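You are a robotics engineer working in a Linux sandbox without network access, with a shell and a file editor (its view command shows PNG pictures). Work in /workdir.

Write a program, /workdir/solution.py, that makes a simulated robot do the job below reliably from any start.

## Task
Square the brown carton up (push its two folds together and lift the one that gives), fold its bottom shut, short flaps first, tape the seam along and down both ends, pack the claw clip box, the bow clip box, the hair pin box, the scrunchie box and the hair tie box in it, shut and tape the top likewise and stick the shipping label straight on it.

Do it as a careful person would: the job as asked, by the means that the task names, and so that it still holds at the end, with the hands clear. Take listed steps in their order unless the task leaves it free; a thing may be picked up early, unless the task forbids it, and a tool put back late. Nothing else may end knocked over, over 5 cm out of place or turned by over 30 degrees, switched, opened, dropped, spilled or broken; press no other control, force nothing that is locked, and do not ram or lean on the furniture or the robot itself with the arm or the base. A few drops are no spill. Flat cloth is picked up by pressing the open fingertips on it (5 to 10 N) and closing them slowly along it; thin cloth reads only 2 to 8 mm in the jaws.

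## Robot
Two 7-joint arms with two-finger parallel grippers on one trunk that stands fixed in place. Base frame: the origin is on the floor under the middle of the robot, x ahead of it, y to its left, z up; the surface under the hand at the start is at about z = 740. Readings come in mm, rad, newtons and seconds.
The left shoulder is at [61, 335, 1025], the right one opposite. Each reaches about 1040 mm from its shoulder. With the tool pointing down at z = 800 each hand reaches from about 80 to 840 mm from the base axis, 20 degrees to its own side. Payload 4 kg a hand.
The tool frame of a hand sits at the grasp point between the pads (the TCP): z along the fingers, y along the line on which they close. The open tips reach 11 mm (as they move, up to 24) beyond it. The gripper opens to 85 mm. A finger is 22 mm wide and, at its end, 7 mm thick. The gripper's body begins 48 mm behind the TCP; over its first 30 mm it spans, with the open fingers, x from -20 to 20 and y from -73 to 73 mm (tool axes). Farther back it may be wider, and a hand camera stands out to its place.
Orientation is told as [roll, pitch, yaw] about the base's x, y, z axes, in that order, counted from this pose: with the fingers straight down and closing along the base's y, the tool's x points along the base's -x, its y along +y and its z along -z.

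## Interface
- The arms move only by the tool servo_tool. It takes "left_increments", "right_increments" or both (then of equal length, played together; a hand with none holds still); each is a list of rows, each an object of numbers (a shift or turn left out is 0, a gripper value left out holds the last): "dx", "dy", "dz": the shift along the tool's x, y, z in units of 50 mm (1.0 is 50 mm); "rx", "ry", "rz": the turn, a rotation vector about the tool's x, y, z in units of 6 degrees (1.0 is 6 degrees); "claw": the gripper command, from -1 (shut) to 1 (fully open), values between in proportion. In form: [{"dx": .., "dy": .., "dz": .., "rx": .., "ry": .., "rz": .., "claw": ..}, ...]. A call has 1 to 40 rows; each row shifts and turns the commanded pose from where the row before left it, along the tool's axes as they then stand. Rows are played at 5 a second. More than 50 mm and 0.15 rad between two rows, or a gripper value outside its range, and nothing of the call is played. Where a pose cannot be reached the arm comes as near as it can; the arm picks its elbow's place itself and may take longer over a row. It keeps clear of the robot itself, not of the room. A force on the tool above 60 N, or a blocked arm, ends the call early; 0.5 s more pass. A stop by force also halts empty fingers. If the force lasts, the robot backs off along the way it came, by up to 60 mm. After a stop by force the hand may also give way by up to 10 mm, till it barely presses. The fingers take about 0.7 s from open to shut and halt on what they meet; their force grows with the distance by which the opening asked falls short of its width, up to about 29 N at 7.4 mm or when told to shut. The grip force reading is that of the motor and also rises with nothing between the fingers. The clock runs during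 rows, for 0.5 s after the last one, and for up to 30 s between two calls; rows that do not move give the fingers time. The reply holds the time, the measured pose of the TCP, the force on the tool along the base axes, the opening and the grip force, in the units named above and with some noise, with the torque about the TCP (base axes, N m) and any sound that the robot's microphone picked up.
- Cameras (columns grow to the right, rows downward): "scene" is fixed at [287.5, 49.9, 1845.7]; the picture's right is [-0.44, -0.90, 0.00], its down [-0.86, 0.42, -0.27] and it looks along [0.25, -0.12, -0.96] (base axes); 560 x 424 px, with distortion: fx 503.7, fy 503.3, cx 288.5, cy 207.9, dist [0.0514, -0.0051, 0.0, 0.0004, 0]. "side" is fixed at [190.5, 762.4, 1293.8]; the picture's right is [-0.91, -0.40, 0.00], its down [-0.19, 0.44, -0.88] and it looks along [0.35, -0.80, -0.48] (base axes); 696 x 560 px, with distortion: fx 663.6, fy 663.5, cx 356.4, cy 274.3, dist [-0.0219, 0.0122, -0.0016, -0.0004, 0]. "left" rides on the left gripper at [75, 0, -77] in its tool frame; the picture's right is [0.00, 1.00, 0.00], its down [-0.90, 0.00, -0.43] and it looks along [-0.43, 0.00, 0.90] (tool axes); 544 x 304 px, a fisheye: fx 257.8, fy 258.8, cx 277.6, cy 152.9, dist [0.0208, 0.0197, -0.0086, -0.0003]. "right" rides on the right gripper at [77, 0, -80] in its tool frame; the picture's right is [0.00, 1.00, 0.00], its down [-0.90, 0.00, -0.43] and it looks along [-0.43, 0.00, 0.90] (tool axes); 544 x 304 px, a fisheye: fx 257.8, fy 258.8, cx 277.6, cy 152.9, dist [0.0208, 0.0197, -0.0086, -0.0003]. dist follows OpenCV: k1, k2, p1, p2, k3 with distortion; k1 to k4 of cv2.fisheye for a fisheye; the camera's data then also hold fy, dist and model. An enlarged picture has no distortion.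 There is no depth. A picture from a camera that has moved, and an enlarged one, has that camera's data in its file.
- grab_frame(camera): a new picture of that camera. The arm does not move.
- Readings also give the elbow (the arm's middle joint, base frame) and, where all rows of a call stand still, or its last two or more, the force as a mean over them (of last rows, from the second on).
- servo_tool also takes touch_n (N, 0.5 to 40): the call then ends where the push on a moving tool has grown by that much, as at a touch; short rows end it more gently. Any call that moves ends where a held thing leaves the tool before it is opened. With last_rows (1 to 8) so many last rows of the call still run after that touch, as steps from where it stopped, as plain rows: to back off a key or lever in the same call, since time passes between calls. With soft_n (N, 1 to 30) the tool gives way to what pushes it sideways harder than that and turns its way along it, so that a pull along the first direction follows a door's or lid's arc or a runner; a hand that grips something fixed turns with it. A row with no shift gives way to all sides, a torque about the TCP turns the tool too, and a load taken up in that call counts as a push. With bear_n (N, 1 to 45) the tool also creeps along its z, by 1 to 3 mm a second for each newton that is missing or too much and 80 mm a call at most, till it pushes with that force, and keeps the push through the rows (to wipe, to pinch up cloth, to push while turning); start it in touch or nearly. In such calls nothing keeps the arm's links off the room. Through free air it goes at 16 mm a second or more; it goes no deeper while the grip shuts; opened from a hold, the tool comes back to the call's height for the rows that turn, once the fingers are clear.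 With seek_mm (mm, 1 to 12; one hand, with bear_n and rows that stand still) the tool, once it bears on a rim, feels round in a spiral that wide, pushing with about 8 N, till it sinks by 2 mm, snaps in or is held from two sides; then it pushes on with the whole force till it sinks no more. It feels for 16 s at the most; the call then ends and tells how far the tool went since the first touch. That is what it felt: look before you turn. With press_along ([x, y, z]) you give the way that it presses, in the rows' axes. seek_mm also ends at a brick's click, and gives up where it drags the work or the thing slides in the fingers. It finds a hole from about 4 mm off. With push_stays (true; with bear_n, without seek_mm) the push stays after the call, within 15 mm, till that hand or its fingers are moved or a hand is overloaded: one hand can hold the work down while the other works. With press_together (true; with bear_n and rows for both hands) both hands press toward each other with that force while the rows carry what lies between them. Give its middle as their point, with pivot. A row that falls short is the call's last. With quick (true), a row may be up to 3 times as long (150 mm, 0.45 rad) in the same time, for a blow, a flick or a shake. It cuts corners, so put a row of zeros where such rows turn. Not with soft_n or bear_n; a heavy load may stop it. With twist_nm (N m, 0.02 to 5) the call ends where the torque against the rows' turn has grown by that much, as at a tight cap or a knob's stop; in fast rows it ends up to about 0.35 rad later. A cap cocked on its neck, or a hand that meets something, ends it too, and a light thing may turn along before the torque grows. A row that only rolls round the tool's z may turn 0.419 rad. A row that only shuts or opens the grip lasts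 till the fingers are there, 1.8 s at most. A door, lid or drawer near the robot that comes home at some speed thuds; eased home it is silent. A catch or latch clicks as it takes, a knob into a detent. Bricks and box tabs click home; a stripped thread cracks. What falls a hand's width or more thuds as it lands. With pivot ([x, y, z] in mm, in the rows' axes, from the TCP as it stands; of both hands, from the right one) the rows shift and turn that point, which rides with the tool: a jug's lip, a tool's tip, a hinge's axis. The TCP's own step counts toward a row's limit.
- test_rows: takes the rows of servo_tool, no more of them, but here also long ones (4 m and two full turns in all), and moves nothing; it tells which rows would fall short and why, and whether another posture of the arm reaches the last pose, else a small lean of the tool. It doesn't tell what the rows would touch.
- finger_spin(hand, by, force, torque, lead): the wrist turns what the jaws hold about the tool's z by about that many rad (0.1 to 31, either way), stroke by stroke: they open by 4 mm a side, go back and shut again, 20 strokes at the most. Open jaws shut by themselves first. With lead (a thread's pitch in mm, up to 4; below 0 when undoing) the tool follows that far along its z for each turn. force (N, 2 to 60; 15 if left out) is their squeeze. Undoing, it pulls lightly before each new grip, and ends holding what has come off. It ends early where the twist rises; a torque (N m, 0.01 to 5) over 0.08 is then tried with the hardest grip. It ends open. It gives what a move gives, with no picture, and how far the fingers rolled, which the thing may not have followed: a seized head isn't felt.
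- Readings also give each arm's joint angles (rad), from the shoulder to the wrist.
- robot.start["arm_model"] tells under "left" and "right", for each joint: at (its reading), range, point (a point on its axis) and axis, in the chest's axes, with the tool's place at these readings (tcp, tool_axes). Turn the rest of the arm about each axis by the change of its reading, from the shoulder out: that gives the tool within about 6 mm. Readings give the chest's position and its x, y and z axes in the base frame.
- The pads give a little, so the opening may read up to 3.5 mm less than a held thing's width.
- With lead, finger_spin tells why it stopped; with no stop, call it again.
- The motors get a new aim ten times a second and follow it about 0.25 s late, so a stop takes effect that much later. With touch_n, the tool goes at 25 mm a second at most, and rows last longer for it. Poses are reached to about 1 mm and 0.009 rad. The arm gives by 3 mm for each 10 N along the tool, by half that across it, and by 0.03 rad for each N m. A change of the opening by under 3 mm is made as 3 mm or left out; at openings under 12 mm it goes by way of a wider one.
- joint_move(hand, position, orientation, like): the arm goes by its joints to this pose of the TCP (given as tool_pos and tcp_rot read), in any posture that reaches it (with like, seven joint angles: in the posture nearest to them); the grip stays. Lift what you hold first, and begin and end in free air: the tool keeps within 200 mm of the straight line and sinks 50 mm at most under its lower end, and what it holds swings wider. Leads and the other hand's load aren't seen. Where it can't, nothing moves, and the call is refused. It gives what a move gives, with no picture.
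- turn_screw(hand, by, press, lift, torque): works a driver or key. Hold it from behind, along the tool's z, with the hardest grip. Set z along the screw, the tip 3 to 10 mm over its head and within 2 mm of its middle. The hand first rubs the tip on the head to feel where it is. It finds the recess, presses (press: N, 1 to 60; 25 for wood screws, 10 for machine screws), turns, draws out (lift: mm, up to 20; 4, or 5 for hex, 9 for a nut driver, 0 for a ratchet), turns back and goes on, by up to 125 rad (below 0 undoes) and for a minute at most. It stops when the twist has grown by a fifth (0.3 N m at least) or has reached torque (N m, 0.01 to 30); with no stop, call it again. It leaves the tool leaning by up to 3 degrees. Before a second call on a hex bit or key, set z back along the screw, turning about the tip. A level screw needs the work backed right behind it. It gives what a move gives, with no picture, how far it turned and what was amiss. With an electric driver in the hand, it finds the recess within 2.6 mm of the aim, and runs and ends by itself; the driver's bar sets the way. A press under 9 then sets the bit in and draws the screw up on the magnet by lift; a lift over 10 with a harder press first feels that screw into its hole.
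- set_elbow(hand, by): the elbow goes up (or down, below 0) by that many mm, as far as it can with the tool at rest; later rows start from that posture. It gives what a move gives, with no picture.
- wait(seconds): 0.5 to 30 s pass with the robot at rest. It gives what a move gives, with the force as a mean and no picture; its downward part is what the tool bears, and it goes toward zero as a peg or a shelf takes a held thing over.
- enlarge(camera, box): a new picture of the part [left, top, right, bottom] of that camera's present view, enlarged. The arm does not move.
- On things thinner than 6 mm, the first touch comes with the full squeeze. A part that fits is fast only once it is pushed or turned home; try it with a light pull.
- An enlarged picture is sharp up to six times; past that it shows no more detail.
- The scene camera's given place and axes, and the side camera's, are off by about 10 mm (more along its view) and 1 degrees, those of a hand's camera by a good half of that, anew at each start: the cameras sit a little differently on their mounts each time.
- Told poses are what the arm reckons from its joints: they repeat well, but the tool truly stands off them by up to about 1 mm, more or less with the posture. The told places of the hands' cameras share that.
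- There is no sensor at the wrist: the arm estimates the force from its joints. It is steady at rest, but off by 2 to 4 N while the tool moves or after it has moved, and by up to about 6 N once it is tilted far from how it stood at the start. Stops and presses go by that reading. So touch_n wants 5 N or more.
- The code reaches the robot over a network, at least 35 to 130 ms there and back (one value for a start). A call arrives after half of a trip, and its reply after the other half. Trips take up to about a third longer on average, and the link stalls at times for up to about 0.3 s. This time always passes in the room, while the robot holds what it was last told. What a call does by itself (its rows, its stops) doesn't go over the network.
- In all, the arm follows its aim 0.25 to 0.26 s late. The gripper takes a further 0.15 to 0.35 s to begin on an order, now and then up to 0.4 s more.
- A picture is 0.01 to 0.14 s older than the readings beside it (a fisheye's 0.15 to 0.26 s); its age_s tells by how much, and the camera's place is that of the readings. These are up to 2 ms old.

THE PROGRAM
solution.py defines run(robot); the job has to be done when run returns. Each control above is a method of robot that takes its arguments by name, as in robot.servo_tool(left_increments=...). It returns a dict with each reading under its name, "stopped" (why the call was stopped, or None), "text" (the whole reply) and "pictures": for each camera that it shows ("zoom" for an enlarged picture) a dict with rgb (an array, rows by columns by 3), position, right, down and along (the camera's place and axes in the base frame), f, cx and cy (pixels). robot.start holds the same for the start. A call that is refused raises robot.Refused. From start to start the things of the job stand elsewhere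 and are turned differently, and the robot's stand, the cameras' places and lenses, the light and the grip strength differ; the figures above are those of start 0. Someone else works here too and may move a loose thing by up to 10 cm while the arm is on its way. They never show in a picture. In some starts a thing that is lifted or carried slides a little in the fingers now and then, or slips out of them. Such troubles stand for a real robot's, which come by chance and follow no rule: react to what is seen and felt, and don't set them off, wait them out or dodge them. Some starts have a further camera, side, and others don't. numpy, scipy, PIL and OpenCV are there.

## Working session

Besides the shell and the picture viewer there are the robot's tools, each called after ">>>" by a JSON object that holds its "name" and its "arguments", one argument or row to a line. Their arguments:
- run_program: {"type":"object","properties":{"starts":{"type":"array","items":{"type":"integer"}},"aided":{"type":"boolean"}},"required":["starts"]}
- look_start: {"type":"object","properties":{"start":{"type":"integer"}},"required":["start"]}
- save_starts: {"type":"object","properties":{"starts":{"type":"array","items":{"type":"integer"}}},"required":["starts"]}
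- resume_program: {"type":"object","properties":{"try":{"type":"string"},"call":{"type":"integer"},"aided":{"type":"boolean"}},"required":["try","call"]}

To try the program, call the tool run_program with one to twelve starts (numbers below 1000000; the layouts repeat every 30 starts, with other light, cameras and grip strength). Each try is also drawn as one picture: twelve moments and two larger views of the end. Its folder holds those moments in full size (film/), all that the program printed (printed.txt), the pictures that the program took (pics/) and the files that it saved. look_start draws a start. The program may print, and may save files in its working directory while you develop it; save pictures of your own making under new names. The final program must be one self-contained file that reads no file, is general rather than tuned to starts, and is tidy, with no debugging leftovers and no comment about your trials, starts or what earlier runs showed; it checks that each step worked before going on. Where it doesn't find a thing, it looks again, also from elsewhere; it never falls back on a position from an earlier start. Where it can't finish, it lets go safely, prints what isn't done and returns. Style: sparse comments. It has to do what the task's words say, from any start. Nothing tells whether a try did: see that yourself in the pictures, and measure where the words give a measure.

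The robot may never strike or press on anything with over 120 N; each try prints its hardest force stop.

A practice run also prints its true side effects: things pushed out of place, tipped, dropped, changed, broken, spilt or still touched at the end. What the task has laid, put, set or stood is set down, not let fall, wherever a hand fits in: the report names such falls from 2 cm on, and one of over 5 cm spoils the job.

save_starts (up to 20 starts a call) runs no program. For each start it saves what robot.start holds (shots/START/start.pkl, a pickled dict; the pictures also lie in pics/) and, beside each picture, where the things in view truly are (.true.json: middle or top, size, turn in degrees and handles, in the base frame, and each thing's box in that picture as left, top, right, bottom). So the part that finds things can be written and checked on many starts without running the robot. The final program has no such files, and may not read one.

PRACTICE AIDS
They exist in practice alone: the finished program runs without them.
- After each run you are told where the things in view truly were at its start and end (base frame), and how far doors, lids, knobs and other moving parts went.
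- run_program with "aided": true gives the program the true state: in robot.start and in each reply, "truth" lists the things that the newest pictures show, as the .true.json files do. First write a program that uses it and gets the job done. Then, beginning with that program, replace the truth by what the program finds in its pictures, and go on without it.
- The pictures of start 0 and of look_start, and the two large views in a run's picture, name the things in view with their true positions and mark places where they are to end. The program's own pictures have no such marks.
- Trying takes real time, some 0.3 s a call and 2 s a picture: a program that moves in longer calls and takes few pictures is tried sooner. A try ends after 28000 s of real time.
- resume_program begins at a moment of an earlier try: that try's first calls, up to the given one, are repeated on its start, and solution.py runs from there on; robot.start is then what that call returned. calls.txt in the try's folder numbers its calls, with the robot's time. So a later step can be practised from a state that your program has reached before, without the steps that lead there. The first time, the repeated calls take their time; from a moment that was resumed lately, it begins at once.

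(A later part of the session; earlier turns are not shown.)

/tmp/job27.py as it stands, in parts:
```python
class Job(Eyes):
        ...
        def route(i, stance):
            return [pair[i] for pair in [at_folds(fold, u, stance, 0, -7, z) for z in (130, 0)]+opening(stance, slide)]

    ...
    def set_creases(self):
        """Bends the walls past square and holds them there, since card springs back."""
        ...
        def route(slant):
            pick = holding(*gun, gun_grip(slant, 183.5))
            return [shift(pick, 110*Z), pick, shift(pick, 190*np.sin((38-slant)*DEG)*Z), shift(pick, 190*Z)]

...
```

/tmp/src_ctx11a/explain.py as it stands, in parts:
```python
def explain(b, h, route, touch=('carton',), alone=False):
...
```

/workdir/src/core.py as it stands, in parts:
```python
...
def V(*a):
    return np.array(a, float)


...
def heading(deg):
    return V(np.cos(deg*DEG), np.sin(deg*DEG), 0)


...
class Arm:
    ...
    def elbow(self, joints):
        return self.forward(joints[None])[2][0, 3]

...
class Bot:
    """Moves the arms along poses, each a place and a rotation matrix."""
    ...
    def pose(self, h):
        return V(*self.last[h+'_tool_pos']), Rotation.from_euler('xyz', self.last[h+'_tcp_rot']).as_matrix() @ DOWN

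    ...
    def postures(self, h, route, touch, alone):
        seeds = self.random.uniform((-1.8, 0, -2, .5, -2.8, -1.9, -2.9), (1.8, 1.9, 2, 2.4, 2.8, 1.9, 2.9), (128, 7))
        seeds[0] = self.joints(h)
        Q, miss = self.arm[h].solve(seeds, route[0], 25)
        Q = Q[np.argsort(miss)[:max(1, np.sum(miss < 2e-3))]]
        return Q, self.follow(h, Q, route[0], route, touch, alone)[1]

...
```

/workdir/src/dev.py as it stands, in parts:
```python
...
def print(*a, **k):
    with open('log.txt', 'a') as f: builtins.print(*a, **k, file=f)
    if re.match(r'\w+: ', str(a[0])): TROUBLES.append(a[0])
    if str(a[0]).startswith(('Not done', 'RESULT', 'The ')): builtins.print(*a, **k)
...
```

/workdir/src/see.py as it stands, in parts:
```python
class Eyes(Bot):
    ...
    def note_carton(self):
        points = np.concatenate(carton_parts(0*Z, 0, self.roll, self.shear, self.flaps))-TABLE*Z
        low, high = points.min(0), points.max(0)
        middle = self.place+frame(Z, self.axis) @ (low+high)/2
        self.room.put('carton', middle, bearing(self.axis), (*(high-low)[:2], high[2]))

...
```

>>> {"name": "run_program", "arguments": {
  "starts": [88,89,90,91,92,93,94,95,96,97],
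  "aided": true
}}

```text
start 88: the program ran to its end; ended at 3387 s after 1641 calls; force stops 0; side effects: none; picture: runs/070_start88/film.png
truly, at the start (base frame, mm): brown carton middle [463.0, 78.0, 742.0], turned -111.0 degrees; claw clip box middle [361.0, -255.0, 761.0], turned 10.0 degrees; brown carton inside top [426.0, 92.0, 818.0], turned -111.0 degrees; bow clip box middle [458.0, -243.0, 757.0], turned 5.0 degrees; hair pin box middle [366.0, -323.0, 754.0], turned 6.0 degrees; scrunchie box middle [478.0, -346.0, 761.0], turned 12.0 degrees; hair tie box middle [377.0, -386.0, 758.0], turned 9.0 degrees; shipping label middle [487.0, 503.0, 815.0], turned -102.0 degrees; white order tray middle [417.0, -314.0, 747.0], turned 8.0 degrees; brown carton right top flap middle [474.0, -119.0, 744.0], turned to -0.0 degrees (shut 90.0, open 0.0); brown carton back top flap middle [488.0, -92.0, 751.0], turned to 0.0 degrees (shut 90.0, open 0.0); brown carton left wall middle [473.0, 106.0, 748.0], turned to 2.0 degrees (shut 90.0, open 0.0); brown carton left bottom flap middle [399.0, 134.0, 748.0], turned to 0.0 degrees (shut 90.0, open 0.0); brown carton right wall middle [399.0, -91.0, 744.0], turned to 2.0 degrees (shut 90.0, open 0.0); brown carton back wall middle [410.0, -62.0, 751.0], turned to 178.0 degrees (shut 90.0, open 0.0); brown carton front bottom flap middle [384.0, 108.0, 742.0], turned to 0.0 degrees (shut 90.0, open 0.0)
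truly, at the end (base frame, mm): brown carton middle [474.0, 51.0, 742.0], turned -114.0 degrees; claw clip box middle [361.0, -255.0, 761.0], turned 10.0 degrees; brown carton inside top [438.0, 68.0, 818.0], turned -114.0 degrees; bow clip box middle [458.0, -251.0, 757.0], turned -2.0 degrees; hair pin box middle [367.0, -323.0, 754.0], turned 6.0 degrees; scrunchie box middle [479.0, -346.0, 761.0], turned 12.0 degrees; hair tie box middle [377.0, -386.0, 758.0], turned 9.0 degrees; shipping label middle [487.0, 503.0, 815.0], turned -102.0 degrees; blue tape gun middle [458.0, 332.0, 769.0], turned 1.0 degrees; white order tray middle [418.0, -314.0, 747.0], turned 8.0 degrees; label feeder middle [520.0, 496.0, 793.0], turned -102.0 degrees; brown carton back top flap middle [489.0, -117.0, 774.0], turned to -0.8 degrees (shut 90.0, open 0.0); brown carton right top flap middle [473.0, -145.0, 756.0], turned to 0.3 degrees (shut 90.0, open 0.0); brown carton left bottom flap middle [414.0, 113.0, 760.0], turned to -1.0 degrees (shut 90.0, open 0.0); brown carton back wall middle [413.0, -83.0, 774.0], turned to 169.2 degrees (shut 90.0, open 0.0); brown carton left wall middle [487.0, 80.0, 760.0], turned to 10.8 degrees (shut 90.0, open 0.0)
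truly, parts that move: brown carton right top flap turns from 90 (shut) to 0 (open) degrees: -0 at the start, -0 to 0.3 on the way, 0.3 at the end; brown carton back top flap turns from 90 (shut) to 0 (open) degrees: 0 at the start, -7.8 to 0 on the way, -0.8 at the end; brown carton left wall turns from 90 (shut) to 0 (open) degrees: 2 at the start, 2 to 57.1 on the way, 10.8 at the end; brown carton left bottom flap turns from 90 (shut) to 0 (open) degrees: 0 at the start, -1.3 to 0 on the way, -1 at the end; brown carton right wall turns from 90 (shut) to 0 (open) degrees: 2 at the start, 2 to 57.1 on the way, 10.8 at the end; brown carton back wall turns from 90 (shut) to 0 (open) degrees: 178 at the start, 122.9 to 178 on the way, 169.2 at the end; brown carton front bottom flap turns from 90 (shut) to 0 (open) degrees: 0 at the start, 0 to 1.8 on the way, 1.1 at the end; brown carton left top flap turns from 90 (shut) to 0 (open) degrees: 0 at the start, 0 to 0 on the way, 0 at the end
Not done: turn it bottom up, fold the short bottom flaps, fold the long bottom flaps, tape the bottom, stand it upright, spread the top flaps, pack the claw clip box, pack the bow clip box, pack the hair pin box, pack the scrunchie box, pack the hair tie box, fold the short top flaps, fold the long top flaps, tape the top, stick the label on, clear the hands
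RESULT 3400 s real, 10 troubles: square_up: the carton does not stay square; square_up: the carton does not stay square; square_up: the carton does not stay square; turn_to: the carton does not turn over

start 89: the program ran to its end; ended at 1724 s after 816 calls; force stops 0; side effects: none; picture: runs/070_start89/film.png
truly, at the start (base frame, mm): brown carton middle [569.0, -12.0, 742.0], turned -81.0 degrees; claw clip box middle [560.0, -477.0, 761.0], turned 177.0 degrees; brown carton inside top [530.0, -18.0, 818.0], turned -81.0 degrees; bow clip box middle [462.0, -465.0, 757.0], turned 172.0 degrees; hair pin box middle [570.0, -409.0, 754.0], turned 173.0 degrees; scrunchie box middle [466.0, -361.0, 761.0], turned 179.0 degrees; hair tie box middle [574.0, -345.0, 758.0], turned 176.0 degrees; shipping label middle [608.0, 419.0, 815.0], turned -95.0 degrees; brown carton left bottom flap middle [485.0, 5.0, 748.0], turned to 0.0 degrees (shut 90.0, open 0.0); brown carton front bottom flap middle [486.0, -25.0, 742.0], turned to 0.0 degrees (shut 90.0, open 0.0); brown carton left wall middle [564.0, 18.0, 748.0], turned to 2.0 degrees (shut 90.0, open 0.0); brown carton back bottom flap middle [509.0, -173.0, 751.0], turned to 0.0 degrees (shut 90.0, open 0.0); white order tray middle [518.0, -406.0, 747.0], turned 175.0 degrees; blue tape gun middle [522.0, 239.0, 769.0], turned 1.0 degrees; brown carton left top flap middle [643.0, 30.0, 748.0], turned to 0.0 degrees (shut 90.0, open 0.0); brown carton back wall middle [592.0, -160.0, 751.0], turned to 178.0 degrees (shut 90.0, open 0.0)
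truly, at the end (base frame, mm): brown carton middle [560.0, -123.0, 788.0], turned -134.0 degrees; claw clip box middle [524.0, -90.0, 761.0], turned -44.0 degrees; brown carton inside top [504.0, -70.0, 748.0], turned -134.0 degrees; bow clip box middle [525.0, -92.0, 790.0], turned -44.0 degrees; hair pin box middle [476.0, -45.0, 757.0], turned 46.0 degrees; scrunchie box middle [473.0, -41.0, 784.0], turned -134.0 degrees; hair tie box middle [508.0, -77.0, 817.0], turned -44.0 degrees; shipping label middle [472.0, -50.0, 835.0], turned -43.0 degrees; blue tape gun middle [512.0, 239.0, 769.0], turned 2.0 degrees; white order tray middle [518.0, -406.0, 747.0], turned 175.0 degrees; brown carton right top flap middle [455.0, -120.0, 827.0], turned to 93.0 degrees (shut 90.0, open 0.0); brown carton right wall middle [429.0, -149.0, 787.0], turned to 88.5 degrees (shut 90.0, open 0.0); label feeder middle [641.0, 415.0, 793.0], turned -95.0 degrees; brown carton front top flap middle [532.0, -96.0, 833.0], turned to 90.2 degrees (shut 90.0, open 0.0)
truly, parts that move: brown carton left bottom flap turns from 90 (shut) to 0 (open) degrees: 0 at the start, 0 to 159.8 on the way, 89.7 at the end; brown carton front bottom flap turns from 90 (shut) to 0 (open) degrees: 0 at the start, 0 to 90.3 on the way, 89.9 at the end; brown carton left wall turns from 90 (shut) to 0 (open) degrees: 2 at the start, 2 to 91.4 on the way, 88.5 at the end; brown carton back bottom flap turns from 90 (shut) to 0 (open) degrees: 0 at the start, 0 to 90.2 on the way, 89.9 at the end; brown carton left top flap turns from 90 (shut) to 0 (open) degrees: 0 at the start, 0 to 149.7 on the way, 90.7 at the end; brown carton back wall turns from 90 (shut) to 0 (open) degrees: 178 at the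 start, 47.5 to 178 on the way, 91.5 at the end; brown carton front top flap turns from 90 (shut) to 0 (open) degrees: 0 at the start, -51 to 90.4 on the way, 90.2 at the end; brown carton back top flap turns from 90 (shut) to 0 (open) degrees: 0 at the start, -59.6 to 90.4 on the way, 90.2 at the end
RESULT 2142 s real, 1 troubles: tape_seam: the left arm has no clear way

start 90: the program ran to its end; ended at 1619 s after 768 calls; force stops 0; side effects: none; picture: runs/070_start90/film.png
truly, at the start (base frame, mm): brown carton middle [535.0, -15.0, 742.0], turned -103.0 degrees; claw clip box middle [573.0, -518.0, 761.0], turned 158.0 degrees; brown carton inside top [496.0, -6.0, 818.0], turned -103.0 degrees; bow clip box middle [484.0, -477.0, 757.0], turned 153.0 degrees; hair pin box middle [604.0, -458.0, 754.0], turned 154.0 degrees; scrunchie box middle [521.0, -379.0, 761.0], turned 160.0 degrees; hair tie box middle [628.0, -398.0, 758.0], turned 157.0 degrees; shipping label middle [596.0, 381.0, 815.0], turned -107.0 degrees; brown carton left bottom flap middle [464.0, 32.0, 748.0], turned to 0.0 degrees (shut 90.0, open 0.0); brown carton front bottom flap middle [453.0, 4.0, 742.0], turned to 0.0 degrees (shut 90.0, open 0.0); brown carton left wall middle [542.0, 14.0, 748.0], turned to 2.0 degrees (shut 90.0, open 0.0); brown carton left top flap middle [619.0, -4.0, 748.0], turned to 0.0 degrees (shut 90.0, open 0.0); brown carton front top flap middle [616.0, -34.0, 742.0], turned to 0.0 degrees (shut 90.0, open 0.0); brown carton back bottom flap middle [419.0, -142.0, 751.0], turned to 0.0 degrees (shut 90.0, open 0.0); blue tape gun middle [596.0, 210.0, 769.0], turned -3.0 degrees; brown carton right bottom flap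 middle [416.0, -172.0, 744.0], turned to -0.0 degrees (shut 90.0, open 0.0)
truly, at the end (base frame, mm): brown carton middle [550.0, -118.0, 788.0], turned -132.0 degrees; claw clip box middle [512.0, -87.0, 761.0], turned -42.0 degrees; brown carton inside top [493.0, -67.0, 748.0], turned -132.0 degrees; bow clip box middle [515.0, -91.0, 790.0], turned -41.0 degrees; hair pin box middle [465.0, -43.0, 757.0], turned 48.0 degrees; scrunchie box middle [458.0, -39.0, 784.0], turned 137.0 degrees; hair tie box middle [495.0, -72.0, 817.0], turned -42.0 degrees; shipping label middle [460.0, -46.0, 835.0], turned -42.0 degrees; white order tray middle [556.0, -439.0, 747.0], turned 156.0 degrees; label feeder middle [629.0, 371.0, 793.0], turned -107.0 degrees; brown carton right top flap middle [444.0, -118.0, 827.0], turned to 92.8 degrees (shut 90.0, open 0.0); blue tape gun middle [590.0, 205.0, 769.0], turned -2.0 degrees; brown carton right wall middle [420.0, -147.0, 787.0], turned to 88.4 degrees (shut 90.0, open 0.0); brown carton front top flap middle [521.0, -92.0, 833.0], turned to 90.1 degrees (shut 90.0, open 0.0)
truly, parts that move: brown carton left bottom flap turns from 90 (shut) to 0 (open) degrees: 0 at the start, 0 to 161.2 on the way, 89.7 at the end; brown carton front bottom flap turns from 90 (shut) to 0 (open) degrees: 0 at the start, 0 to 90.3 on the way, 89.9 at the end; brown carton left wall turns from 90 (shut) to 0 (open) degrees: 2 at the start, 2 to 90.9 on the way, 88.4 at the end; brown carton left top flap turns from 90 (shut) to 0 (open) degrees: 0 at the start, 0 to 151.2 on the way, 91.6 at the end; brown carton front top flap turns from 90 (shut) to 0 (open) degrees: 0 at the start, -59.6 to 90.2 on the way, 90.1 at the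 end; brown carton back bottom flap turns from 90 (shut) to 0 (open) degrees: 0 at the start, 0 to 90.3 on the way, 89.9 at the end; brown carton right bottom flap turns from 90 (shut) to 0 (open) degrees: -0 at the start, -0 to 143.1 on the way, 89.7 at the end; brown carton back wall turns from 90 (shut) to 0 (open) degrees: 178 at the start, 47.8 to 178 on the way, 91.6 at the end
RESULT 2009 s real, 0 troubles:

start 91: the program ran to its end; ended at 1652 s after 805 calls; force stops 0; side effects: none; picture: runs/070_start91/film.png
truly, at the start (base frame, mm): brown carton middle [383.0, -13.0, 742.0], turned -76.0 degrees; claw clip box middle [395.0, -437.0, 761.0], turned 43.0 degrees; brown carton inside top [345.0, -22.0, 818.0], turned -76.0 degrees; bow clip box middle [470.0, -375.0, 757.0], turned 38.0 degrees; hair pin box middle [436.0, -491.0, 754.0], turned 39.0 degrees; scrunchie box middle [543.0, -449.0, 761.0], turned 45.0 degrees; hair tie box middle [480.0, -538.0, 758.0], turned 42.0 degrees; shipping label middle [467.0, 376.0, 815.0], turned -100.0 degrees; brown carton left wall middle [376.0, 16.0, 748.0], turned to 2.0 degrees (shut 90.0, open 0.0); brown carton left bottom flap middle [298.0, -3.0, 748.0], turned to 0.0 degrees (shut 90.0, open 0.0); brown carton left top flap middle [454.0, 35.0, 748.0], turned to 0.0 degrees (shut 90.0, open 0.0); brown carton front bottom flap middle [302.0, -33.0, 742.0], turned to 0.0 degrees (shut 90.0, open 0.0); brown carton front top flap middle [464.0, 7.0, 742.0], turned to 0.0 degrees (shut 90.0, open 0.0); white order tray middle [474.0, -456.0, 747.0], turned 41.0 degrees; blue tape gun middle [414.0, 195.0, 769.0], turned -6.0 degrees; brown carton back wall middle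 [419.0, -159.0, 751.0], turned to 178.0 degrees (shut 90.0, open 0.0)
truly, at the end (base frame, mm): brown carton middle [558.0, -178.0, 788.0], turned -120.0 degrees; claw clip box middle [515.0, -156.0, 761.0], turned 149.0 degrees; brown carton inside top [492.0, -139.0, 748.0], turned -120.0 degrees; bow clip box middle [516.0, -157.0, 790.0], turned 149.0 degrees; hair pin box middle [460.0, -123.0, 757.0], turned -121.0 degrees; scrunchie box middle [450.0, -119.0, 784.0], turned 59.0 degrees; hair tie box middle [494.0, -144.0, 817.0], turned 149.0 degrees; shipping label middle [456.0, -128.0, 835.0], turned -29.0 degrees; label feeder middle [501.0, 371.0, 793.0], turned -100.0 degrees; brown carton right top flap middle [455.0, -199.0, 829.0], turned to 89.9 degrees (shut 90.0, open 0.0); brown carton right wall middle [437.0, -232.0, 787.0], turned to 88.7 degrees (shut 90.0, open 0.0); blue tape gun middle [410.0, 188.0, 769.0], turned -5.0 degrees; white order tray middle [474.0, -456.0, 747.0], turned 41.0 degrees; brown carton front top flap middle [525.0, -158.0, 833.0], turned to 90.1 degrees (shut 90.0, open 0.0); brown carton back top flap middle [457.0, -122.0, 833.0], turned to 90.2 degrees (shut 90.0, open 0.0); brown carton left top flap middle [526.0, -81.0, 829.0], turned to 90.9 degrees (shut 90.0, open 0.0)
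truly, parts that move: brown carton left wall turns from 90 (shut) to 0 (open) degrees: 2 at the start, 2 to 90.3 on the way, 88.7 at the end; brown carton left bottom flap turns from 90 (shut) to 0 (open) degrees: 0 at the start, 0 to 143.9 on the way, 89.7 at the end; brown carton left top flap turns from 90 (shut) to 0 (open) degrees: 0 at the start, 0 to 150.2 on the way, 90.9 at the end; brown carton front bottom flap turns from 90 (shut) to 0 (open) degrees: 0 at the start, 0 to 90.3 on the way, 89.9 at the end; brown carton front top flap turns from 90 (shut) to 0 (open) degrees: 0 at the start, -51.3 to 90.2 on the way, 90.1 at the end; brown carton back wall turns from 90 (shut) to 0 (open) degrees: 178 at the start, 48 to 178 on the way, 91.3 at the end; brown carton back bottom flap turns from 90 (shut) to 0 (open) degrees: 0 at the start, 0 to 90.3 on the way, 89.9 at the end; brown carton right wall turns from 90 (shut) to 0 (open) degrees: 2 at the start, 2 to 132 on the way, 88.7 at the end
RESULT 2064 s real, 2 troubles: tape_seam: stopped (left hand): the arm was blocked; the commanded pos; tape_seam: the left arm has no clear way

start 92: the program ran to its end; ended at 2328 s after 1025 calls; force stops 0; side effects: none; picture: runs/070_start92/film.png
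truly, at the start (base frame, mm): brown carton middle [441.0, -56.0, 742.0], turned -131.0 degrees; claw clip box middle [390.0, -412.0, 761.0], turned 58.0 degrees; brown carton inside top [411.0, -30.0, 818.0], turned -131.0 degrees; bow clip box middle [447.0, -331.0, 757.0], turned 53.0 degrees; hair pin box middle [445.0, -453.0, 754.0], turned 54.0 degrees; scrunchie box middle [536.0, -384.0, 761.0], turned 60.0 degrees; hair tie box middle [499.0, -487.0, 758.0], turned 57.0 degrees; shipping label middle [471.0, 407.0, 815.0], turned -112.0 degrees; white order tray middle [472.0, -408.0, 747.0], turned 56.0 degrees; brown carton left bottom flap middle [400.0, 19.0, 748.0], turned to 0.0 degrees (shut 90.0, open 0.0); brown carton front bottom flap middle [378.0, -1.0, 742.0], turned to 0.0 degrees (shut 90.0, open 0.0); brown carton left wall middle [461.0, -33.0, 748.0], turned to 2.0 degrees (shut 90.0, open 0.0); blue tape gun middle [417.0, 235.0, 769.0], turned 0.0 degrees; brown carton back bottom flap middle [280.0, -115.0, 751.0], turned to 0.0 degrees (shut 90.0, open 0.0); brown carton left top flap middle [522.0, -85.0, 748.0], turned to 0.0 degrees (shut 90.0, open 0.0); brown carton right top flap middle [385.0, -245.0, 744.0], turned to -0.0 degrees (shut 90.0, open 0.0)
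truly, at the end (base frame, mm): brown carton middle [383.0, -39.0, 742.0], turned -111.0 degrees; claw clip box middle [400.0, -411.0, 761.0], turned 55.0 degrees; brown carton inside top [346.0, -25.0, 818.0], turned -111.0 degrees; bow clip box middle [460.0, -334.0, 757.0], turned 50.0 degrees; hair pin box middle [452.0, -455.0, 754.0], turned 51.0 degrees; scrunchie box middle [547.0, -392.0, 761.0], turned 57.0 degrees; hair tie box middle [504.0, -492.0, 758.0], turned 54.0 degrees; shipping label middle [471.0, 407.0, 815.0], turned -112.0 degrees; label feeder middle [503.0, 394.0, 793.0], turned -112.0 degrees; blue tape gun middle [417.0, 235.0, 769.0], turned 0.0 degrees; white order tray middle [481.0, -412.0, 747.0], turned 53.0 degrees; brown carton back top flap middle [408.0, -207.0, 774.0], turned to -0.8 degrees (shut 90.0, open 0.0); brown carton right top flap middle [394.0, -235.0, 756.0], turned to 0.4 degrees (shut 90.0, open 0.0); brown carton back wall middle [330.0, -177.0, 773.0], turned to 169.5 degrees (shut 90.0, open 0.0)
truly, parts that move: brown carton left bottom flap turns from 90 (shut) to 0 (open) degrees: 0 at the start, 0 to 0.1 on the way, 0.1 at the end; brown carton front bottom flap turns from 90 (shut) to 0 (open) degrees: 0 at the start, 0 to 0.2 on the way, 0.2 at the end; brown carton left wall turns from 90 (shut) to 0 (open) degrees: 2 at the start, 2 to 58 on the way, 10.5 at the end; brown carton back bottom flap turns from 90 (shut) to 0 (open) degrees: 0 at the start, 0 to 1.1 on the way, 1.1 at the end; brown carton left top flap turns from 90 (shut) to 0 (open) degrees: 0 at the start, 0 to 0.1 on the way, 0.1 at the end; brown carton right top flap turns from 90 (shut) to 0 (open) degrees: -0 at the start,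 -0 to 0.7 on the way, 0.4 at the end; brown carton front top flap turns from 90 (shut) to 0 (open) degrees: 0 at the start, 0 to 0.3 on the way, 0.2 at the end; brown carton back top flap turns from 90 (shut) to 0 (open) degrees: 0 at the start, -3.9 to 0 on the way, -0.8 at the end
Not done: turn it bottom up, fold the short bottom flaps, fold the long bottom flaps, tape the bottom, stand it upright, spread the top flaps, pack the claw clip box, pack the bow clip box, pack the hair pin box, pack the scrunchie box, pack the hair tie box, fold the short top flaps, fold the long top flaps, tape the top, stick the label on, clear the hands
RESULT 2596 s real, 12 troubles: square_up: the carton does not stay square; square_up: the carton does not stay square; square_up: stopped in row 18 (right hand): the arm was blocked (hand o; square_up: the carton does not stay square

start 93: the program ran to its end; ended at 1693 s after 830 calls; force stops 0; side effects: none; picture: runs/070_start93/film.png
truly, at the start (base frame, mm): brown carton middle [474.0, -54.0, 742.0], turned -96.0 degrees; claw clip box middle [339.0, -457.0, 761.0], turned 77.0 degrees; brown carton inside top [435.0, -50.0, 818.0], turned -96.0 degrees; bow clip box middle [367.0, -363.0, 757.0], turned 72.0 degrees; hair pin box middle [404.0, -479.0, 754.0], turned 73.0 degrees; scrunchie box middle [469.0, -384.0, 761.0], turned 79.0 degrees; hair tie box middle [466.0, -494.0, 758.0], turned 76.0 degrees; shipping label middle [509.0, 334.0, 815.0], turned -81.0 degrees; brown carton left bottom flap middle [398.0, -16.0, 748.0], turned to 0.0 degrees (shut 90.0, open 0.0); brown carton front bottom flap middle [391.0, -46.0, 742.0], turned to 0.0 degrees (shut 90.0, open 0.0);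 brown carton left wall middle [477.0, -24.0, 748.0], turned to 2.0 degrees (shut 90.0, open 0.0); white order tray middle [416.0, -428.0, 747.0], turned 75.0 degrees; brown carton left top flap middle [557.0, -32.0, 748.0], turned to 0.0 degrees (shut 90.0, open 0.0); brown carton back bottom flap middle [376.0, -195.0, 751.0], turned to 0.0 degrees (shut 90.0, open 0.0); blue tape gun middle [484.0, 188.0, 769.0], turned 1.0 degrees; brown carton front top flap middle [558.0, -62.0, 742.0], turned to 0.0 degrees (shut 90.0, open 0.0)
truly, at the end (base frame, mm): brown carton middle [550.0, -154.0, 788.0], turned -124.0 degrees; claw clip box middle [508.0, -129.0, 761.0], turned 147.0 degrees; brown carton inside top [487.0, -111.0, 748.0], turned -124.0 degrees; bow clip box middle [510.0, -131.0, 790.0], turned 146.0 degrees; hair pin box middle [454.0, -92.0, 757.0], turned -124.0 degrees; scrunchie box middle [449.0, -89.0, 784.0], turned 57.0 degrees; hair tie box middle [488.0, -116.0, 817.0], turned 147.0 degrees; shipping label middle [453.0, -98.0, 835.0], turned -35.0 degrees; label feeder middle [543.0, 339.0, 793.0], turned -81.0 degrees; brown carton right top flap middle [446.0, -169.0, 827.0], turned to 92.9 degrees (shut 90.0, open 0.0); white order tray middle [416.0, -428.0, 747.0], turned 75.0 degrees; blue tape gun middle [474.0, 184.0, 769.0], turned 1.0 degrees; brown carton right wall middle [426.0, -202.0, 787.0], turned to 88.0 degrees (shut 90.0, open 0.0); brown carton front top flap middle [519.0, -132.0, 833.0], turned to 90.3 degrees (shut 90.0, open 0.0); brown carton back top flap middle [452.0, -94.0, 833.0], turned to 90.3 degrees (shut 90.0, open 0.0); brown carton right bottom flap middle [446.0, -169.0, 746.0], turned to 89.7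 degrees (shut 90.0, open 0.0)
truly, parts that move: brown carton left bottom flap turns from 90 (shut) to 0 (open) degrees: 0 at the start, 0 to 158.4 on the way, 89.7 at the end; brown carton front bottom flap turns from 90 (shut) to 0 (open) degrees: 0 at the start, 0 to 90.4 on the way, 89.9 at the end; brown carton left wall turns from 90 (shut) to 0 (open) degrees: 2 at the start, 2 to 90.8 on the way, 88 at the end; brown carton left top flap turns from 90 (shut) to 0 (open) degrees: 0 at the start, 0 to 151.3 on the way, 91.6 at the end; brown carton back bottom flap turns from 90 (shut) to 0 (open) degrees: 0 at the start, 0 to 90.3 on the way, 89.9 at the end; brown carton front top flap turns from 90 (shut) to 0 (open) degrees: 0 at the start, -53.6 to 90.4 on the way, 90.3 at the end; brown carton back wall turns from 90 (shut) to 0 (open) degrees: 178 at the start, 48.2 to 178 on the way, 92 at the end; brown carton right wall turns from 90 (shut) to 0 (open) degrees: 2 at the start, 2 to 131.8 on the way, 88 at the end
RESULT 2136 s real, 2 troubles: tape_seam: the left arm has no clear way; pack: the hair pin box is not where it was

start 94: the program ran to its end; ended at 1634 s after 800 calls; force stops 0; side effects: none; picture: runs/070_start94/film.png
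truly, at the start (base frame, mm): brown carton middle [532.0, 1.0, 742.0], turned -103.0 degrees; claw clip box middle [652.0, -396.0, 761.0], turned -5.0 degrees; brown carton inside top [493.0, 10.0, 818.0], turned -103.0 degrees; bow clip box middle [749.0, -410.0, 757.0], turned -10.0 degrees; hair pin box middle [639.0, -463.0, 754.0], turned -9.0 degrees; scrunchie box middle [742.0, -514.0, 761.0], turned -3.0 degrees; hair tie box middle [633.0, -527.0, 758.0], turned -6.0 degrees; shipping label middle [600.0, 380.0, 815.0], turned -110.0 degrees; brown carton left bottom flap middle [460.0, 48.0, 748.0], turned to 0.0 degrees (shut 90.0, open 0.0); brown carton front bottom flap middle [450.0, 19.0, 742.0], turned to 0.0 degrees (shut 90.0, open 0.0); brown carton left wall middle [538.0, 30.0, 748.0], turned to 2.0 degrees (shut 90.0, open 0.0); blue tape gun middle [533.0, 207.0, 769.0], turned 0.0 degrees; brown carton left top flap middle [616.0, 13.0, 748.0], turned to 0.0 degrees (shut 90.0, open 0.0); brown carton front top flap middle [613.0, -17.0, 742.0], turned to 0.0 degrees (shut 90.0, open 0.0); brown carton back bottom flap middle [417.0, -127.0, 751.0], turned to 0.0 degrees (shut 90.0, open 0.0); brown carton back wall middle [499.0, -145.0, 751.0], turned to 178.0 degrees (shut 90.0, open 0.0)
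truly, at the end (base frame, mm): brown carton middle [554.0, -162.0, 788.0], turned -125.0 degrees; claw clip box middle [516.0, -137.0, 761.0], turned 146.0 degrees; brown carton inside top [491.0, -118.0, 748.0], turned -125.0 degrees; bow clip box middle [514.0, -139.0, 791.0], turned 146.0 degrees; hair pin box middle [460.0, -102.0, 757.0], turned -124.0 degrees; scrunchie box middle [451.0, -98.0, 784.0], turned 56.0 degrees; hair tie box middle [489.0, -123.0, 817.0], turned 145.0 degrees; shipping label middle [457.0, -105.0, 835.0], turned -33.0 degrees; brown carton right top flap middle [449.0, -177.0, 828.0], turned to 91.7 degrees (shut 90.0, open 0.0); brown carton right wall middle [428.0, -209.0, 788.0], turned to 87.5 degrees (shut 90.0, open 0.0); blue tape gun middle [530.0, 203.0, 769.0], turned 1.0 degrees; brown carton front top flap middle [523.0, -140.0, 833.0], turned to 89.9 degrees (shut 90.0, open 0.0); label feeder middle [632.0, 368.0, 793.0], turned -110.0 degrees; brown carton back top flap middle [455.0, -102.0, 833.0], turned to 90.2 degrees (shut 90.0, open 0.0); brown carton right bottom flap middle [449.0, -177.0, 746.0], turned to 89.7 degrees (shut 90.0, open 0.0); brown carton left top flap middle [529.0, -65.0, 828.0], turned to 91.9 degrees (shut 90.0, open 0.0)
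truly, parts that move: brown carton left bottom flap turns from 90 (shut) to 0 (open) degrees: 0 at the start, 0 to 144.6 on the way, 89.7 at the end; brown carton front bottom flap turns from 90 (shut) to 0 (open) degrees: 0 at the start, 0 to 90.4 on the way, 89.9 at the end; brown carton left wall turns from 90 (shut) to 0 (open) degrees: 2 at the start, 2 to 91.2 on the way, 87.5 at the end; brown carton left top flap turns from 90 (shut) to 0 (open) degrees: 0 at the start, 0 to 152 on the way, 91.9 at the end; brown carton front top flap turns from 90 (shut) to 0 (open) degrees: 0 at the start, -59.4 to 90 on the way, 89.9 at the end; brown carton back bottom flap turns from 90 (shut) to 0 (open) degrees: 0 at the start, 0 to 89.9 on the way, 89.9 at the end; brown carton back wall turns from 90 (shut) to 0 (open) degrees: 178 at the start, 48 to 178 on the way, 92.5 at the end; brown carton right bottom flap turns from 90 (shut) to 0 (open) degrees: -0 at the start, -0 to 158.3 on the way, 89.7 at the end
RESULT 2033 s real, 1 troubles: tape_seam: the left arm has no clear way

start 95: the program ran to its end; ended at 1543 s after 748 calls; force stops 0; side effects: none; picture: runs/070_start95/film.png
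truly, at the start (base frame, mm): brown carton middle [537.0, 28.0, 742.0], turned -95.0 degrees; claw clip box middle [455.0, -306.0, 761.0], turned 1.0 degrees; brown carton inside top [497.0, 31.0, 818.0], turned -95.0 degrees; bow clip box middle [553.0, -309.0, 757.0], turned -4.0 degrees; hair pin box middle [450.0, -374.0, 754.0], turned -3.0 degrees; scrunchie box middle [558.0, -413.0, 761.0], turned 3.0 degrees; hair tie box middle [451.0, -438.0, 758.0], turned 0.0 degrees; shipping label middle [524.0, 439.0, 815.0], turned -74.0 degrees; brown carton left wall middle [539.0, 58.0, 748.0], turned to 2.0 degrees (shut 90.0, open 0.0); brown carton left bottom flap middle [460.0, 65.0, 748.0], turned to 0.0 degrees (shut 90.0, open 0.0); brown carton left top flap middle [619.0, 51.0, 748.0], turned to 0.0 degrees (shut 90.0, open 0.0); brown carton front bottom flap middle [453.0, 35.0, 742.0], turned to 0.0 degrees (shut 90.0, open 0.0); brown carton front top flap middle [620.0, 20.0, 742.0], turned to 0.0 degrees (shut 90.0, open 0.0); brown carton back wall middle [524.0, -122.0, 751.0], turned to 178.0 degrees (shut 90.0, open 0.0); blue tape gun middle [533.0, 298.0, 769.0], turned 0.0 degrees; carton leaflet middle [813.0, 7.0, 873.0], turned -91.0 degrees
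truly, at the end (base frame, mm): brown carton middle [554.0, -85.0, 788.0], turned -137.0 degrees; claw clip box middle [522.0, -54.0, 761.0], turned 133.0 degrees; brown carton inside top [501.0, -30.0, 748.0], turned -137.0 degrees; bow clip box middle [518.0, -51.0, 790.0], turned 134.0 degrees; hair pin box middle [470.0, -1.0, 757.0], turned 43.0 degrees; scrunchie box middle [467.0, 2.0, 784.0], turned 44.0 degrees; hair tie box middle [500.0, -32.0, 817.0], turned 133.0 degrees; shipping label middle [470.0, -6.0, 835.0], turned -45.0 degrees; blue tape gun middle [523.0, 298.0, 769.0], turned 1.0 degrees; white order tray middle [502.0, -373.0, 747.0], turned -1.0 degrees; label feeder middle [557.0, 449.0, 793.0], turned -74.0 degrees; brown carton right top flap middle [450.0, -77.0, 828.0], turned to 91.3 degrees (shut 90.0, open 0.0); brown carton right wall middle [423.0, -104.0, 787.0], turned to 89.0 degrees (shut 90.0, open 0.0); brown carton front top flap middle [528.0, -58.0, 833.0], turned to 90.2 degrees (shut 90.0, open 0.0); brown carton back top flap middle [473.0, -3.0, 833.0], turned to 90.2 degrees (shut 90.0, open 0.0); brown carton left top flap middle [551.0, 16.0, 828.0], turned to 92.0 degrees (shut 90.0, open 0.0)
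truly, parts that move: brown carton left wall turns from 90 (shut) to 0 (open) degrees: 2 at the start, 2 to 91.1 on the way, 89 at the end; brown carton left bottom flap turns from 90 (shut) to 0 (open) degrees: 0 at the start, 0 to 147.5 on the way, 89.7 at the end; brown carton left top flap turns from 90 (shut) to 0 (open) degrees: 0 at the start, 0 to 151.9 on the way, 92 at the end; brown carton front bottom flap turns from 90 (shut) to 0 (open) degrees: 0 at the start, 0 to 90.3 on the way, 89.9 at the end; brown carton front top flap turns from 90 (shut) to 0 (open) degrees: 0 at the start, -56.6 to 90.4 on the way, 90.2 at the end; brown carton back wall turns from 90 (shut) to 0 (open) degrees: 178 at the start, 47.6 to 178 on the way, 91 at the end; brown carton right bottom flap turns from 90 (shut) to 0 (open) degrees: -0 at the start, -0 to 157.3 on the way, 89.7 at the end; brown carton back bottom flap turns from 90 (shut) to 0 (open) degrees: 0 at the start, 0 to 90.3 on the way, 89.9 at the end
RESULT 2002 s real, 0 troubles:

start 96: the program ran to its end; ended at 2087 s after 1072 calls; force stops 0; side effects: none; picture: runs/070_start96/film.png
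truly, at the start (base frame, mm): brown carton middle [460.0, 4.0, 742.0], turned -62.0 degrees; claw clip box middle [459.0, -417.0, 761.0], turned 47.0 degrees; brown carton inside top [425.0, -14.0, 818.0], turned -62.0 degrees; bow clip box middle [529.0, -349.0, 757.0], turned 42.0 degrees; hair pin box middle [504.0, -468.0, 754.0], turned 43.0 degrees; scrunchie box middle [607.0, -418.0, 761.0], turned 49.0 degrees; hair tie box middle [551.0, -512.0, 758.0], turned 46.0 degrees; shipping label middle [502.0, 393.0, 815.0], turned -65.0 degrees; white order tray middle [539.0, -430.0, 747.0], turned 45.0 degrees; brown carton left bottom flap middle [376.0, -6.0, 748.0], turned to 0.0 degrees (shut 90.0, open 0.0); brown carton left wall middle [446.0, 31.0, 748.0], turned to 2.0 degrees (shut 90.0, open 0.0); brown carton front bottom flap middle [386.0, -35.0, 742.0], turned to 0.0 degrees (shut 90.0, open 0.0); brown carton left top flap middle [517.0, 68.0, 748.0], turned to 0.0 degrees (shut 90.0, open 0.0); brown carton front top flap middle [535.0, 43.0, 742.0], turned to 0.0 degrees (shut 90.0, open 0.0); blue tape gun middle [440.0, 233.0, 769.0], turned 4.0 degrees; brown carton back bottom flap middle [455.0, -167.0, 751.0], turned to 0.0 degrees (shut 90.0, open 0.0)
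truly, at the end (base frame, mm): brown carton middle [555.0, -89.0, 788.0], turned -121.0 degrees; claw clip box middle [513.0, -69.0, 761.0], turned 149.0 degrees; brown carton inside top [489.0, -50.0, 748.0], turned -121.0 degrees; bow clip box middle [514.0, -70.0, 790.0], turned 149.0 degrees; hair pin box middle [451.0, -33.0, 757.0], turned 59.0 degrees; scrunchie box middle [448.0, -31.0, 784.0], turned 59.0 degrees; hair tie box middle [489.0, -56.0, 817.0], turned 150.0 degrees; shipping label middle [453.0, -38.0, 835.0], turned -30.0 degrees; blue tape gun middle [432.0, 229.0, 769.0], turned 4.0 degrees; label feeder middle [533.0, 407.0, 793.0], turned -65.0 degrees; white order tray middle [539.0, -436.0, 747.0], turned 44.0 degrees; brown carton right top flap middle [451.0, -111.0, 827.0], turned to 93.0 degrees (shut 90.0, open 0.0); brown carton right wall middle [433.0, -145.0, 787.0], turned to 87.5 degrees (shut 90.0, open 0.0); brown carton left top flap middle [523.0, 6.0, 829.0], turned to 89.9 degrees (shut 90.0, open 0.0); brown carton front top flap middle [522.0, -70.0, 833.0], turned to 90.0 degrees (shut 90.0, open 0.0); brown carton left wall middle [541.0, 39.0, 787.0], turned to 87.5 degrees (shut 90.0, open 0.0)
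truly, parts that move: brown carton left bottom flap turns from 90 (shut) to 0 (open) degrees: 0 at the start, 0 to 149.7 on the way, 89.7 at the end; brown carton left wall turns from 90 (shut) to 0 (open) degrees: 2 at the start, 2 to 91.4 on the way, 87.5 at the end; brown carton front bottom flap turns from 90 (shut) to 0 (open) degrees: 0 at the start, 0 to 90.3 on the way, 89.9 at the end; brown carton left top flap turns from 90 (shut) to 0 (open) degrees: 0 at the start, 0 to 148.5 on the way, 89.9 at the end; brown carton front top flap turns from 90 (shut) to 0 (open) degrees: 0 at the start, -51.5 to 90.1 on the way, 90 at the end; brown carton back bottom flap turns from 90 (shut) to 0 (open) degrees: 0 at the start, 0 to 90.4 on the way, 89.9 at the end; brown carton back wall turns from 90 (shut) to 0 (open) degrees: 178 at the start, 47.6 to 178 on the way, 92.5 at the end; brown carton right bottom flap turns from 90 (shut) to 0 (open) degrees: -0 at the start, -0 to 153.3 on the way, 89.7 at the end
RESULT 2618 s real, 3 troubles: square_up: no room beside the folds; square_up: a finger met something beside the fold; square_up: no room beside the folds

start 97: the program ran to its end; ended at 1513 s after 738 calls; force stops 0; side effects: none; picture: runs/070_start97/film.png
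truly, at the start (base frame, mm): brown carton middle [469.0, 49.0, 742.0], turned -96.0 degrees; claw clip box middle [562.0, -418.0, 761.0], turned -171.0 degrees; brown carton inside top [430.0, 54.0, 818.0], turned -96.0 degrees; bow clip box middle [464.0, -428.0, 757.0], turned -176.0 degrees; hair pin box middle [557.0, -350.0, 754.0], turned -175.0 degrees; scrunchie box middle [446.0, -326.0, 761.0], turned -169.0 degrees; hair tie box middle [548.0, -287.0, 758.0], turned -172.0 degrees; shipping label middle [531.0, 478.0, 815.0], turned -97.0 degrees; white order tray middle [506.0, -358.0, 747.0], turned -173.0 degrees; brown carton left wall middle [472.0, 79.0, 748.0], turned to 2.0 degrees (shut 90.0, open 0.0); brown carton left bottom flap middle [393.0, 88.0, 748.0], turned to 0.0 degrees (shut 90.0, open 0.0); brown carton front bottom flap middle [386.0, 59.0, 742.0], turned to 0.0 degrees (shut 90.0, open 0.0); brown carton left top flap middle [552.0, 70.0, 748.0], turned to 0.0 degrees (shut 90.0, open 0.0); brown carton front top flap middle [552.0, 40.0, 742.0], turned to 0.0 degrees (shut 90.0, open 0.0); brown carton right top flap middle [528.0, -138.0, 744.0], turned to -0.0 degrees (shut 90.0, open 0.0); brown carton back wall middle [452.0, -100.0, 751.0], turned to 178.0 degrees (shut 90.0, open 0.0)
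truly, at the end (base frame, mm): brown carton middle [561.0, -74.0, 788.0], turned -136.0 degrees; claw clip box middle [525.0, -42.0, 761.0], turned -45.0 degrees; brown carton inside top [508.0, -19.0, 748.0], turned -136.0 degrees; bow clip box middle [527.0, -42.0, 790.0], turned -46.0 degrees; hair pin box middle [478.0, 8.0, 757.0], turned -136.0 degrees; scrunchie box middle [477.0, 11.0, 784.0], turned -136.0 degrees; hair tie box middle [510.0, -26.0, 817.0], turned -46.0 degrees; shipping label middle [476.0, 1.0, 835.0], turned -45.0 degrees; blue tape gun middle [515.0, 296.0, 769.0], turned -4.0 degrees; white order tray middle [507.0, -357.0, 747.0], turned -173.0 degrees; brown carton right top flap middle [457.0, -67.0, 828.0], turned to 91.4 degrees (shut 90.0, open 0.0); label feeder middle [565.0, 474.0, 793.0], turned -97.0 degrees; brown carton right wall middle [430.0, -94.0, 787.0], turned to 88.9 degrees (shut 90.0, open 0.0); brown carton front top flap middle [535.0, -47.0, 833.0], turned to 90.2 degrees (shut 90.0, open 0.0); brown carton back top flap middle [479.0, 7.0, 833.0], turned to 90.2 degrees (shut 90.0, open 0.0); brown carton left top flap middle [557.0, 27.0, 829.0], turned to 90.8 degrees (shut 90.0, open 0.0)
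truly, parts that move: brown carton left wall turns from 90 (shut) to 0 (open) degrees: 2 at the start, 2 to 91.6 on the way, 88.9 at the end; brown carton left bottom flap turns from 90 (shut) to 0 (open) degrees: 0 at the start, 0 to 158.8 on the way, 89.7 at the end; brown carton front bottom flap turns from 90 (shut) to 0 (open) degrees: 0 at the start, 0 to 90.1 on the way, 89.9 at the end; brown carton left top flap turns from 90 (shut) to 0 (open) degrees: 0 at the start, 0 to 149.9 on the way, 90.8 at the end; brown carton front top flap turns from 90 (shut) to 0 (open) degrees: 0 at the start, -51 to 90.4 on the way, 90.2 at the end; brown carton right top flap turns from 90 (shut) to 0 (open) degrees: -0 at the start, -0 to 150.9 on the way, 91.4 at the end; brown carton back wall turns from 90 (shut) to 0 (open) degrees: 178 at the start, 48.5 to 178 on the way, 91.1 at the end; brown carton back bottom flap turns from 90 (shut) to 0 (open) degrees: 0 at the start, 0 to 90.3 on the way, 89.9 at the end
RESULT 1957 s real, 0 troubles:
```

```bash
cd /workdir
f() { grep -v '^      go\|set_elbow\|^    jm\|REFUSED\|confirm' runs/070_start$1/log.txt | sed 's/flaps.*true/true/' | cut -c1-120 | sed -n "$2p"; echo ---; }; f 88 5,19; f 92 5,14; grep -h 'NOTE' runs/070*/log.txt | cut -c1-120| sort | uniq -c | head; for s in runs/070*; do echo -n "$(grep -c '^    jm' $s/log.txt)/$(grep -c REFUSED $s/log.txt)/$(grep -c OTHER $s/log.txt)/$(grep -c set_elbow $s/log.txt) "; done; python3 - <<'E'
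import numpy as np,glob
E=np.concatenate([np.loadtxt(f) for f in glob.glob('/workdir/runs/070*/elbow.txt')]); err=E[:,2]-E[:,3]
for lo,hi in ((0,.3),(.3,1),(1,2),(2,9)):
    m=(E[:,1]>=lo)&(E[:,1]<hi); print(lo,m.sum(),np.quantile(err[m],[0,.01,.5,.99,1]).round())
d=E[:,3]-E[:,4]; print('nearest',np.sort(d[E[:,0]>100])[:12])
E
```

```text
    see_carton @12 roll 0 [436,7] yaw -110 shear 1 true 2 [0,0,0,0] [98]
    see_carton @14 roll 0 [412,17] yaw -97 shear 1 true 2 [0,0,0,0] [98]
    see_carton @16 roll 0 [410,17] yaw -95 shear 1 true 2 [0,0,0,0] [98]
    see_carton @18 roll 0 [410,19] yaw -91 shear 1 true 2 [0,0,0,0] [98]
push_folds t=242 l[-2,1,0] r[2,0,-1] bw=147 lw=33 rw=33 | c[410,60,742] y-91 t0
    see_carton @21 roll 0 [410,-4] yaw -91 shear 33 true 33 [0,0,0,0] [95]
set_creases t=304 l[-3,-1,0] r[-1,-1,0] bw=167 lw=13 rw=13 | c[469,57,742] y-111 t0
    see_carton @22+2 roll 0 [444,-14] yaw -111 shear 12 true 13 [0,0,0,1] [90,98]
    see_carton @25 roll 0 [411,18] yaw -94 shear 4 true 4 [-1,1,1,-1] [98]
    see_carton @27 roll 0 [411,19] yaw -92 shear 3 true 4 [-1,1,1,-1] [98]
push_folds t=400 l[-2,1,-2] r[-2,-2,-1] bbf=-1 bw=146 lbf=-1 lw=34 rw=34 | c[412,59,742] y-92 t0
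    see_carton @30 roll 0 [411,-4] yaw -91 shear 34 true 34 [-1,1,1,-1] [94]
set_creases t=463 l[-2,0,0] r[0,1,1] bw=166 fbf=1 lbf=-1 lw=14 rw=14 | c[457,63,742] y-104 t0
    see_carton @31+2 roll 0 [440,-10] yaw -104 shear 15 true 14 [-1,0,1,0] [97,98]
    see_carton @34 roll 0 [417,15] yaw -90 shear 4 true 5 [-1,1,1,-1] [98]
---
    see_carton @12 roll 0 [394,-113] yaw -130 shear 2 true 2 [0,0,0,0] [98]
    see_carton @14 roll 0 [351,-84] yaw -102 shear 1 true 2 [0,0,0,0] [98]
push_folds t=175 l[0,1,1] r[0,-1,-1] bw=148 lw=32 rw=32 | c[359,-39,742] y-103 t0
    see_carton @17 roll 0 [348,-103] yaw -103 shear 31 true 32 [0,0,0,0] [95]
    OTHER POSTURE right [ 0.4 -0.   0.2  2.2  0.   0.9 -0.4] [-0.4  0.  -0.5  2.2  0.   0.9 -0.4]
set_creases t=245 l[1,-1,0] r[-2,2,2] bw=176 lw=4 rw=4 | c[416,-65,742] y-127 t0
    see_carton @18+2 roll 0 [373,-126] yaw -127 shear 4 true 4 [0,0,0,1] [98,99]
    see_carton @21 roll 0 [350,-82] yaw -99 shear 2 true 2 [0,0,0,0] [98]
push_folds t=317 l[1,0,0] r[-1,0,-2] bw=147 lw=33 rw=33 | c[355,-36,742] y-99 t0
    see_carton @24 roll 0 [348,-100] yaw -99 shear 32 true 33 [0,0,0,0] [96]
---
64/0/0/2 109/9/4/9 86/3/3/7 77/7/2/3 103/0/2/6 69/14/2/7 81/12/0/8 91/1/1/8 106/7/0/28 90/0/0/9 0 1881 [-11.  -6.   0.   5.  24.]
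0.3 855 [-69. -13.   0.  13.  24.]
1 553 [-37. -27.   0.  11.  26.]
2 236 [-62. -38.   0.  56. 188.]
nearest [105. 107. 110. 110. 110. 113. 114. 114. 115. 116. 117. 117.]
```

```bash
cd /workdir; grep -v '^      go' runs/070_start88/log.txt | awk '/^push_folds/ {p++} p==1' | cut -c1-130 | head -14; awk '$2>255 && $2<305' runs/070_start88/calls.txt | sed 's/ s servo_tool/s/; s/ s joint_move/j/' | tr '\n' ';'; cat > exp/h3.py <<'E'
J.place, J.axis, J.shear = V(410,-4,740), heading(-91), 33.
J.note_carton()
_e = Bot.ease
def e2(self, h, route, *a, **k):
    m = _e(self, h, route, *a, **k)
    if h == 'left' and k.get('alone') is False:
        print(route[-1][0].round(), route[-1][1][:,2].round(2), 'm %.0f' % m, explain(self, h, route, ('carton',), False))
    return m
Bot.ease = e2
J.set_creases()
E
HOOK=exp/h3.py N=0 LIM=15 timeout 500 python3 sim.py 070_start88:1 | cut -c1-200
```

```text
push_folds t=242 l[-2,1,0] r[2,0,-1] bw=147 lw=33 rw=33 | c[410,60,742] y-91 t0
    see_carton @21 roll 0 [410,-4] yaw -91 shear 33 flaps [0,-2,14,2] err [1,-1] -0.1 true 33 [0,0,0,0] [95]
    jm l [ 228.   25. 1001.] [ 0.6  0.  -0.5  2.   0.1  0.9  0.7]
    jm l [250.  20. 934.] [ 1.2  0.5 -0.4  1.9  0.8  1.4  0.6]
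set_creases t=304 l[-3,-1,0] r[-1,-1,0] bw=167 lw=13 rw=13 | c[469,57,742] y-111 t0
    see_carton @22+2 roll 0 [444,-14] yaw -111 shear 12 flaps [0,-2,6,1] err [1,-2] 0.0 true 13 [0,0,0,1] [90,98]
    confirm carton [0,0,0] 0.97
    see_carton @25 roll 0 [411,18] yaw -94 shear 4 flaps [0,-2,-1,-1] err [0,-1] 0.5 true 4 [-1,1,1,-1] [98]
    confirm carton [1,-1,0] 0.98
    see_carton @27 roll 0 [411,19] yaw -92 shear 3 flaps [-2,-2,-2,-1] err [0,-1] 0.4 true 4 [-1,1,1,-1] [98]
    confirm carton [1,-2,0] 0.97
136 257.0j;137 258.5s;138 261.0s;139 262.4s;140 264.4s;141 266.0s;142 272.1s;143 292.7 s wait;144 296.1s;145 297.4s;146 298.8s;147 300.8s;148 302.0s;149 304.0s;28 ok calls 20 jumps 4 spot [490.   0.] 48 
[294.  61. 757.] [ 0.62 -0.01 -0.79] m -12 [-12 pole/ball4 @0/7]
[296.  56. 761.] [ 0.58  0.2  -0.79] m -4 [-4 pole/ball4 @0/7]
[296.  65. 761.] [ 0.57 -0.22 -0.79] m -4733 [-226 miss @0/7]
[301.  53. 762.] [ 0.51  0.34 -0.79] m 42 [42 pole/ball4 @0/7]
```

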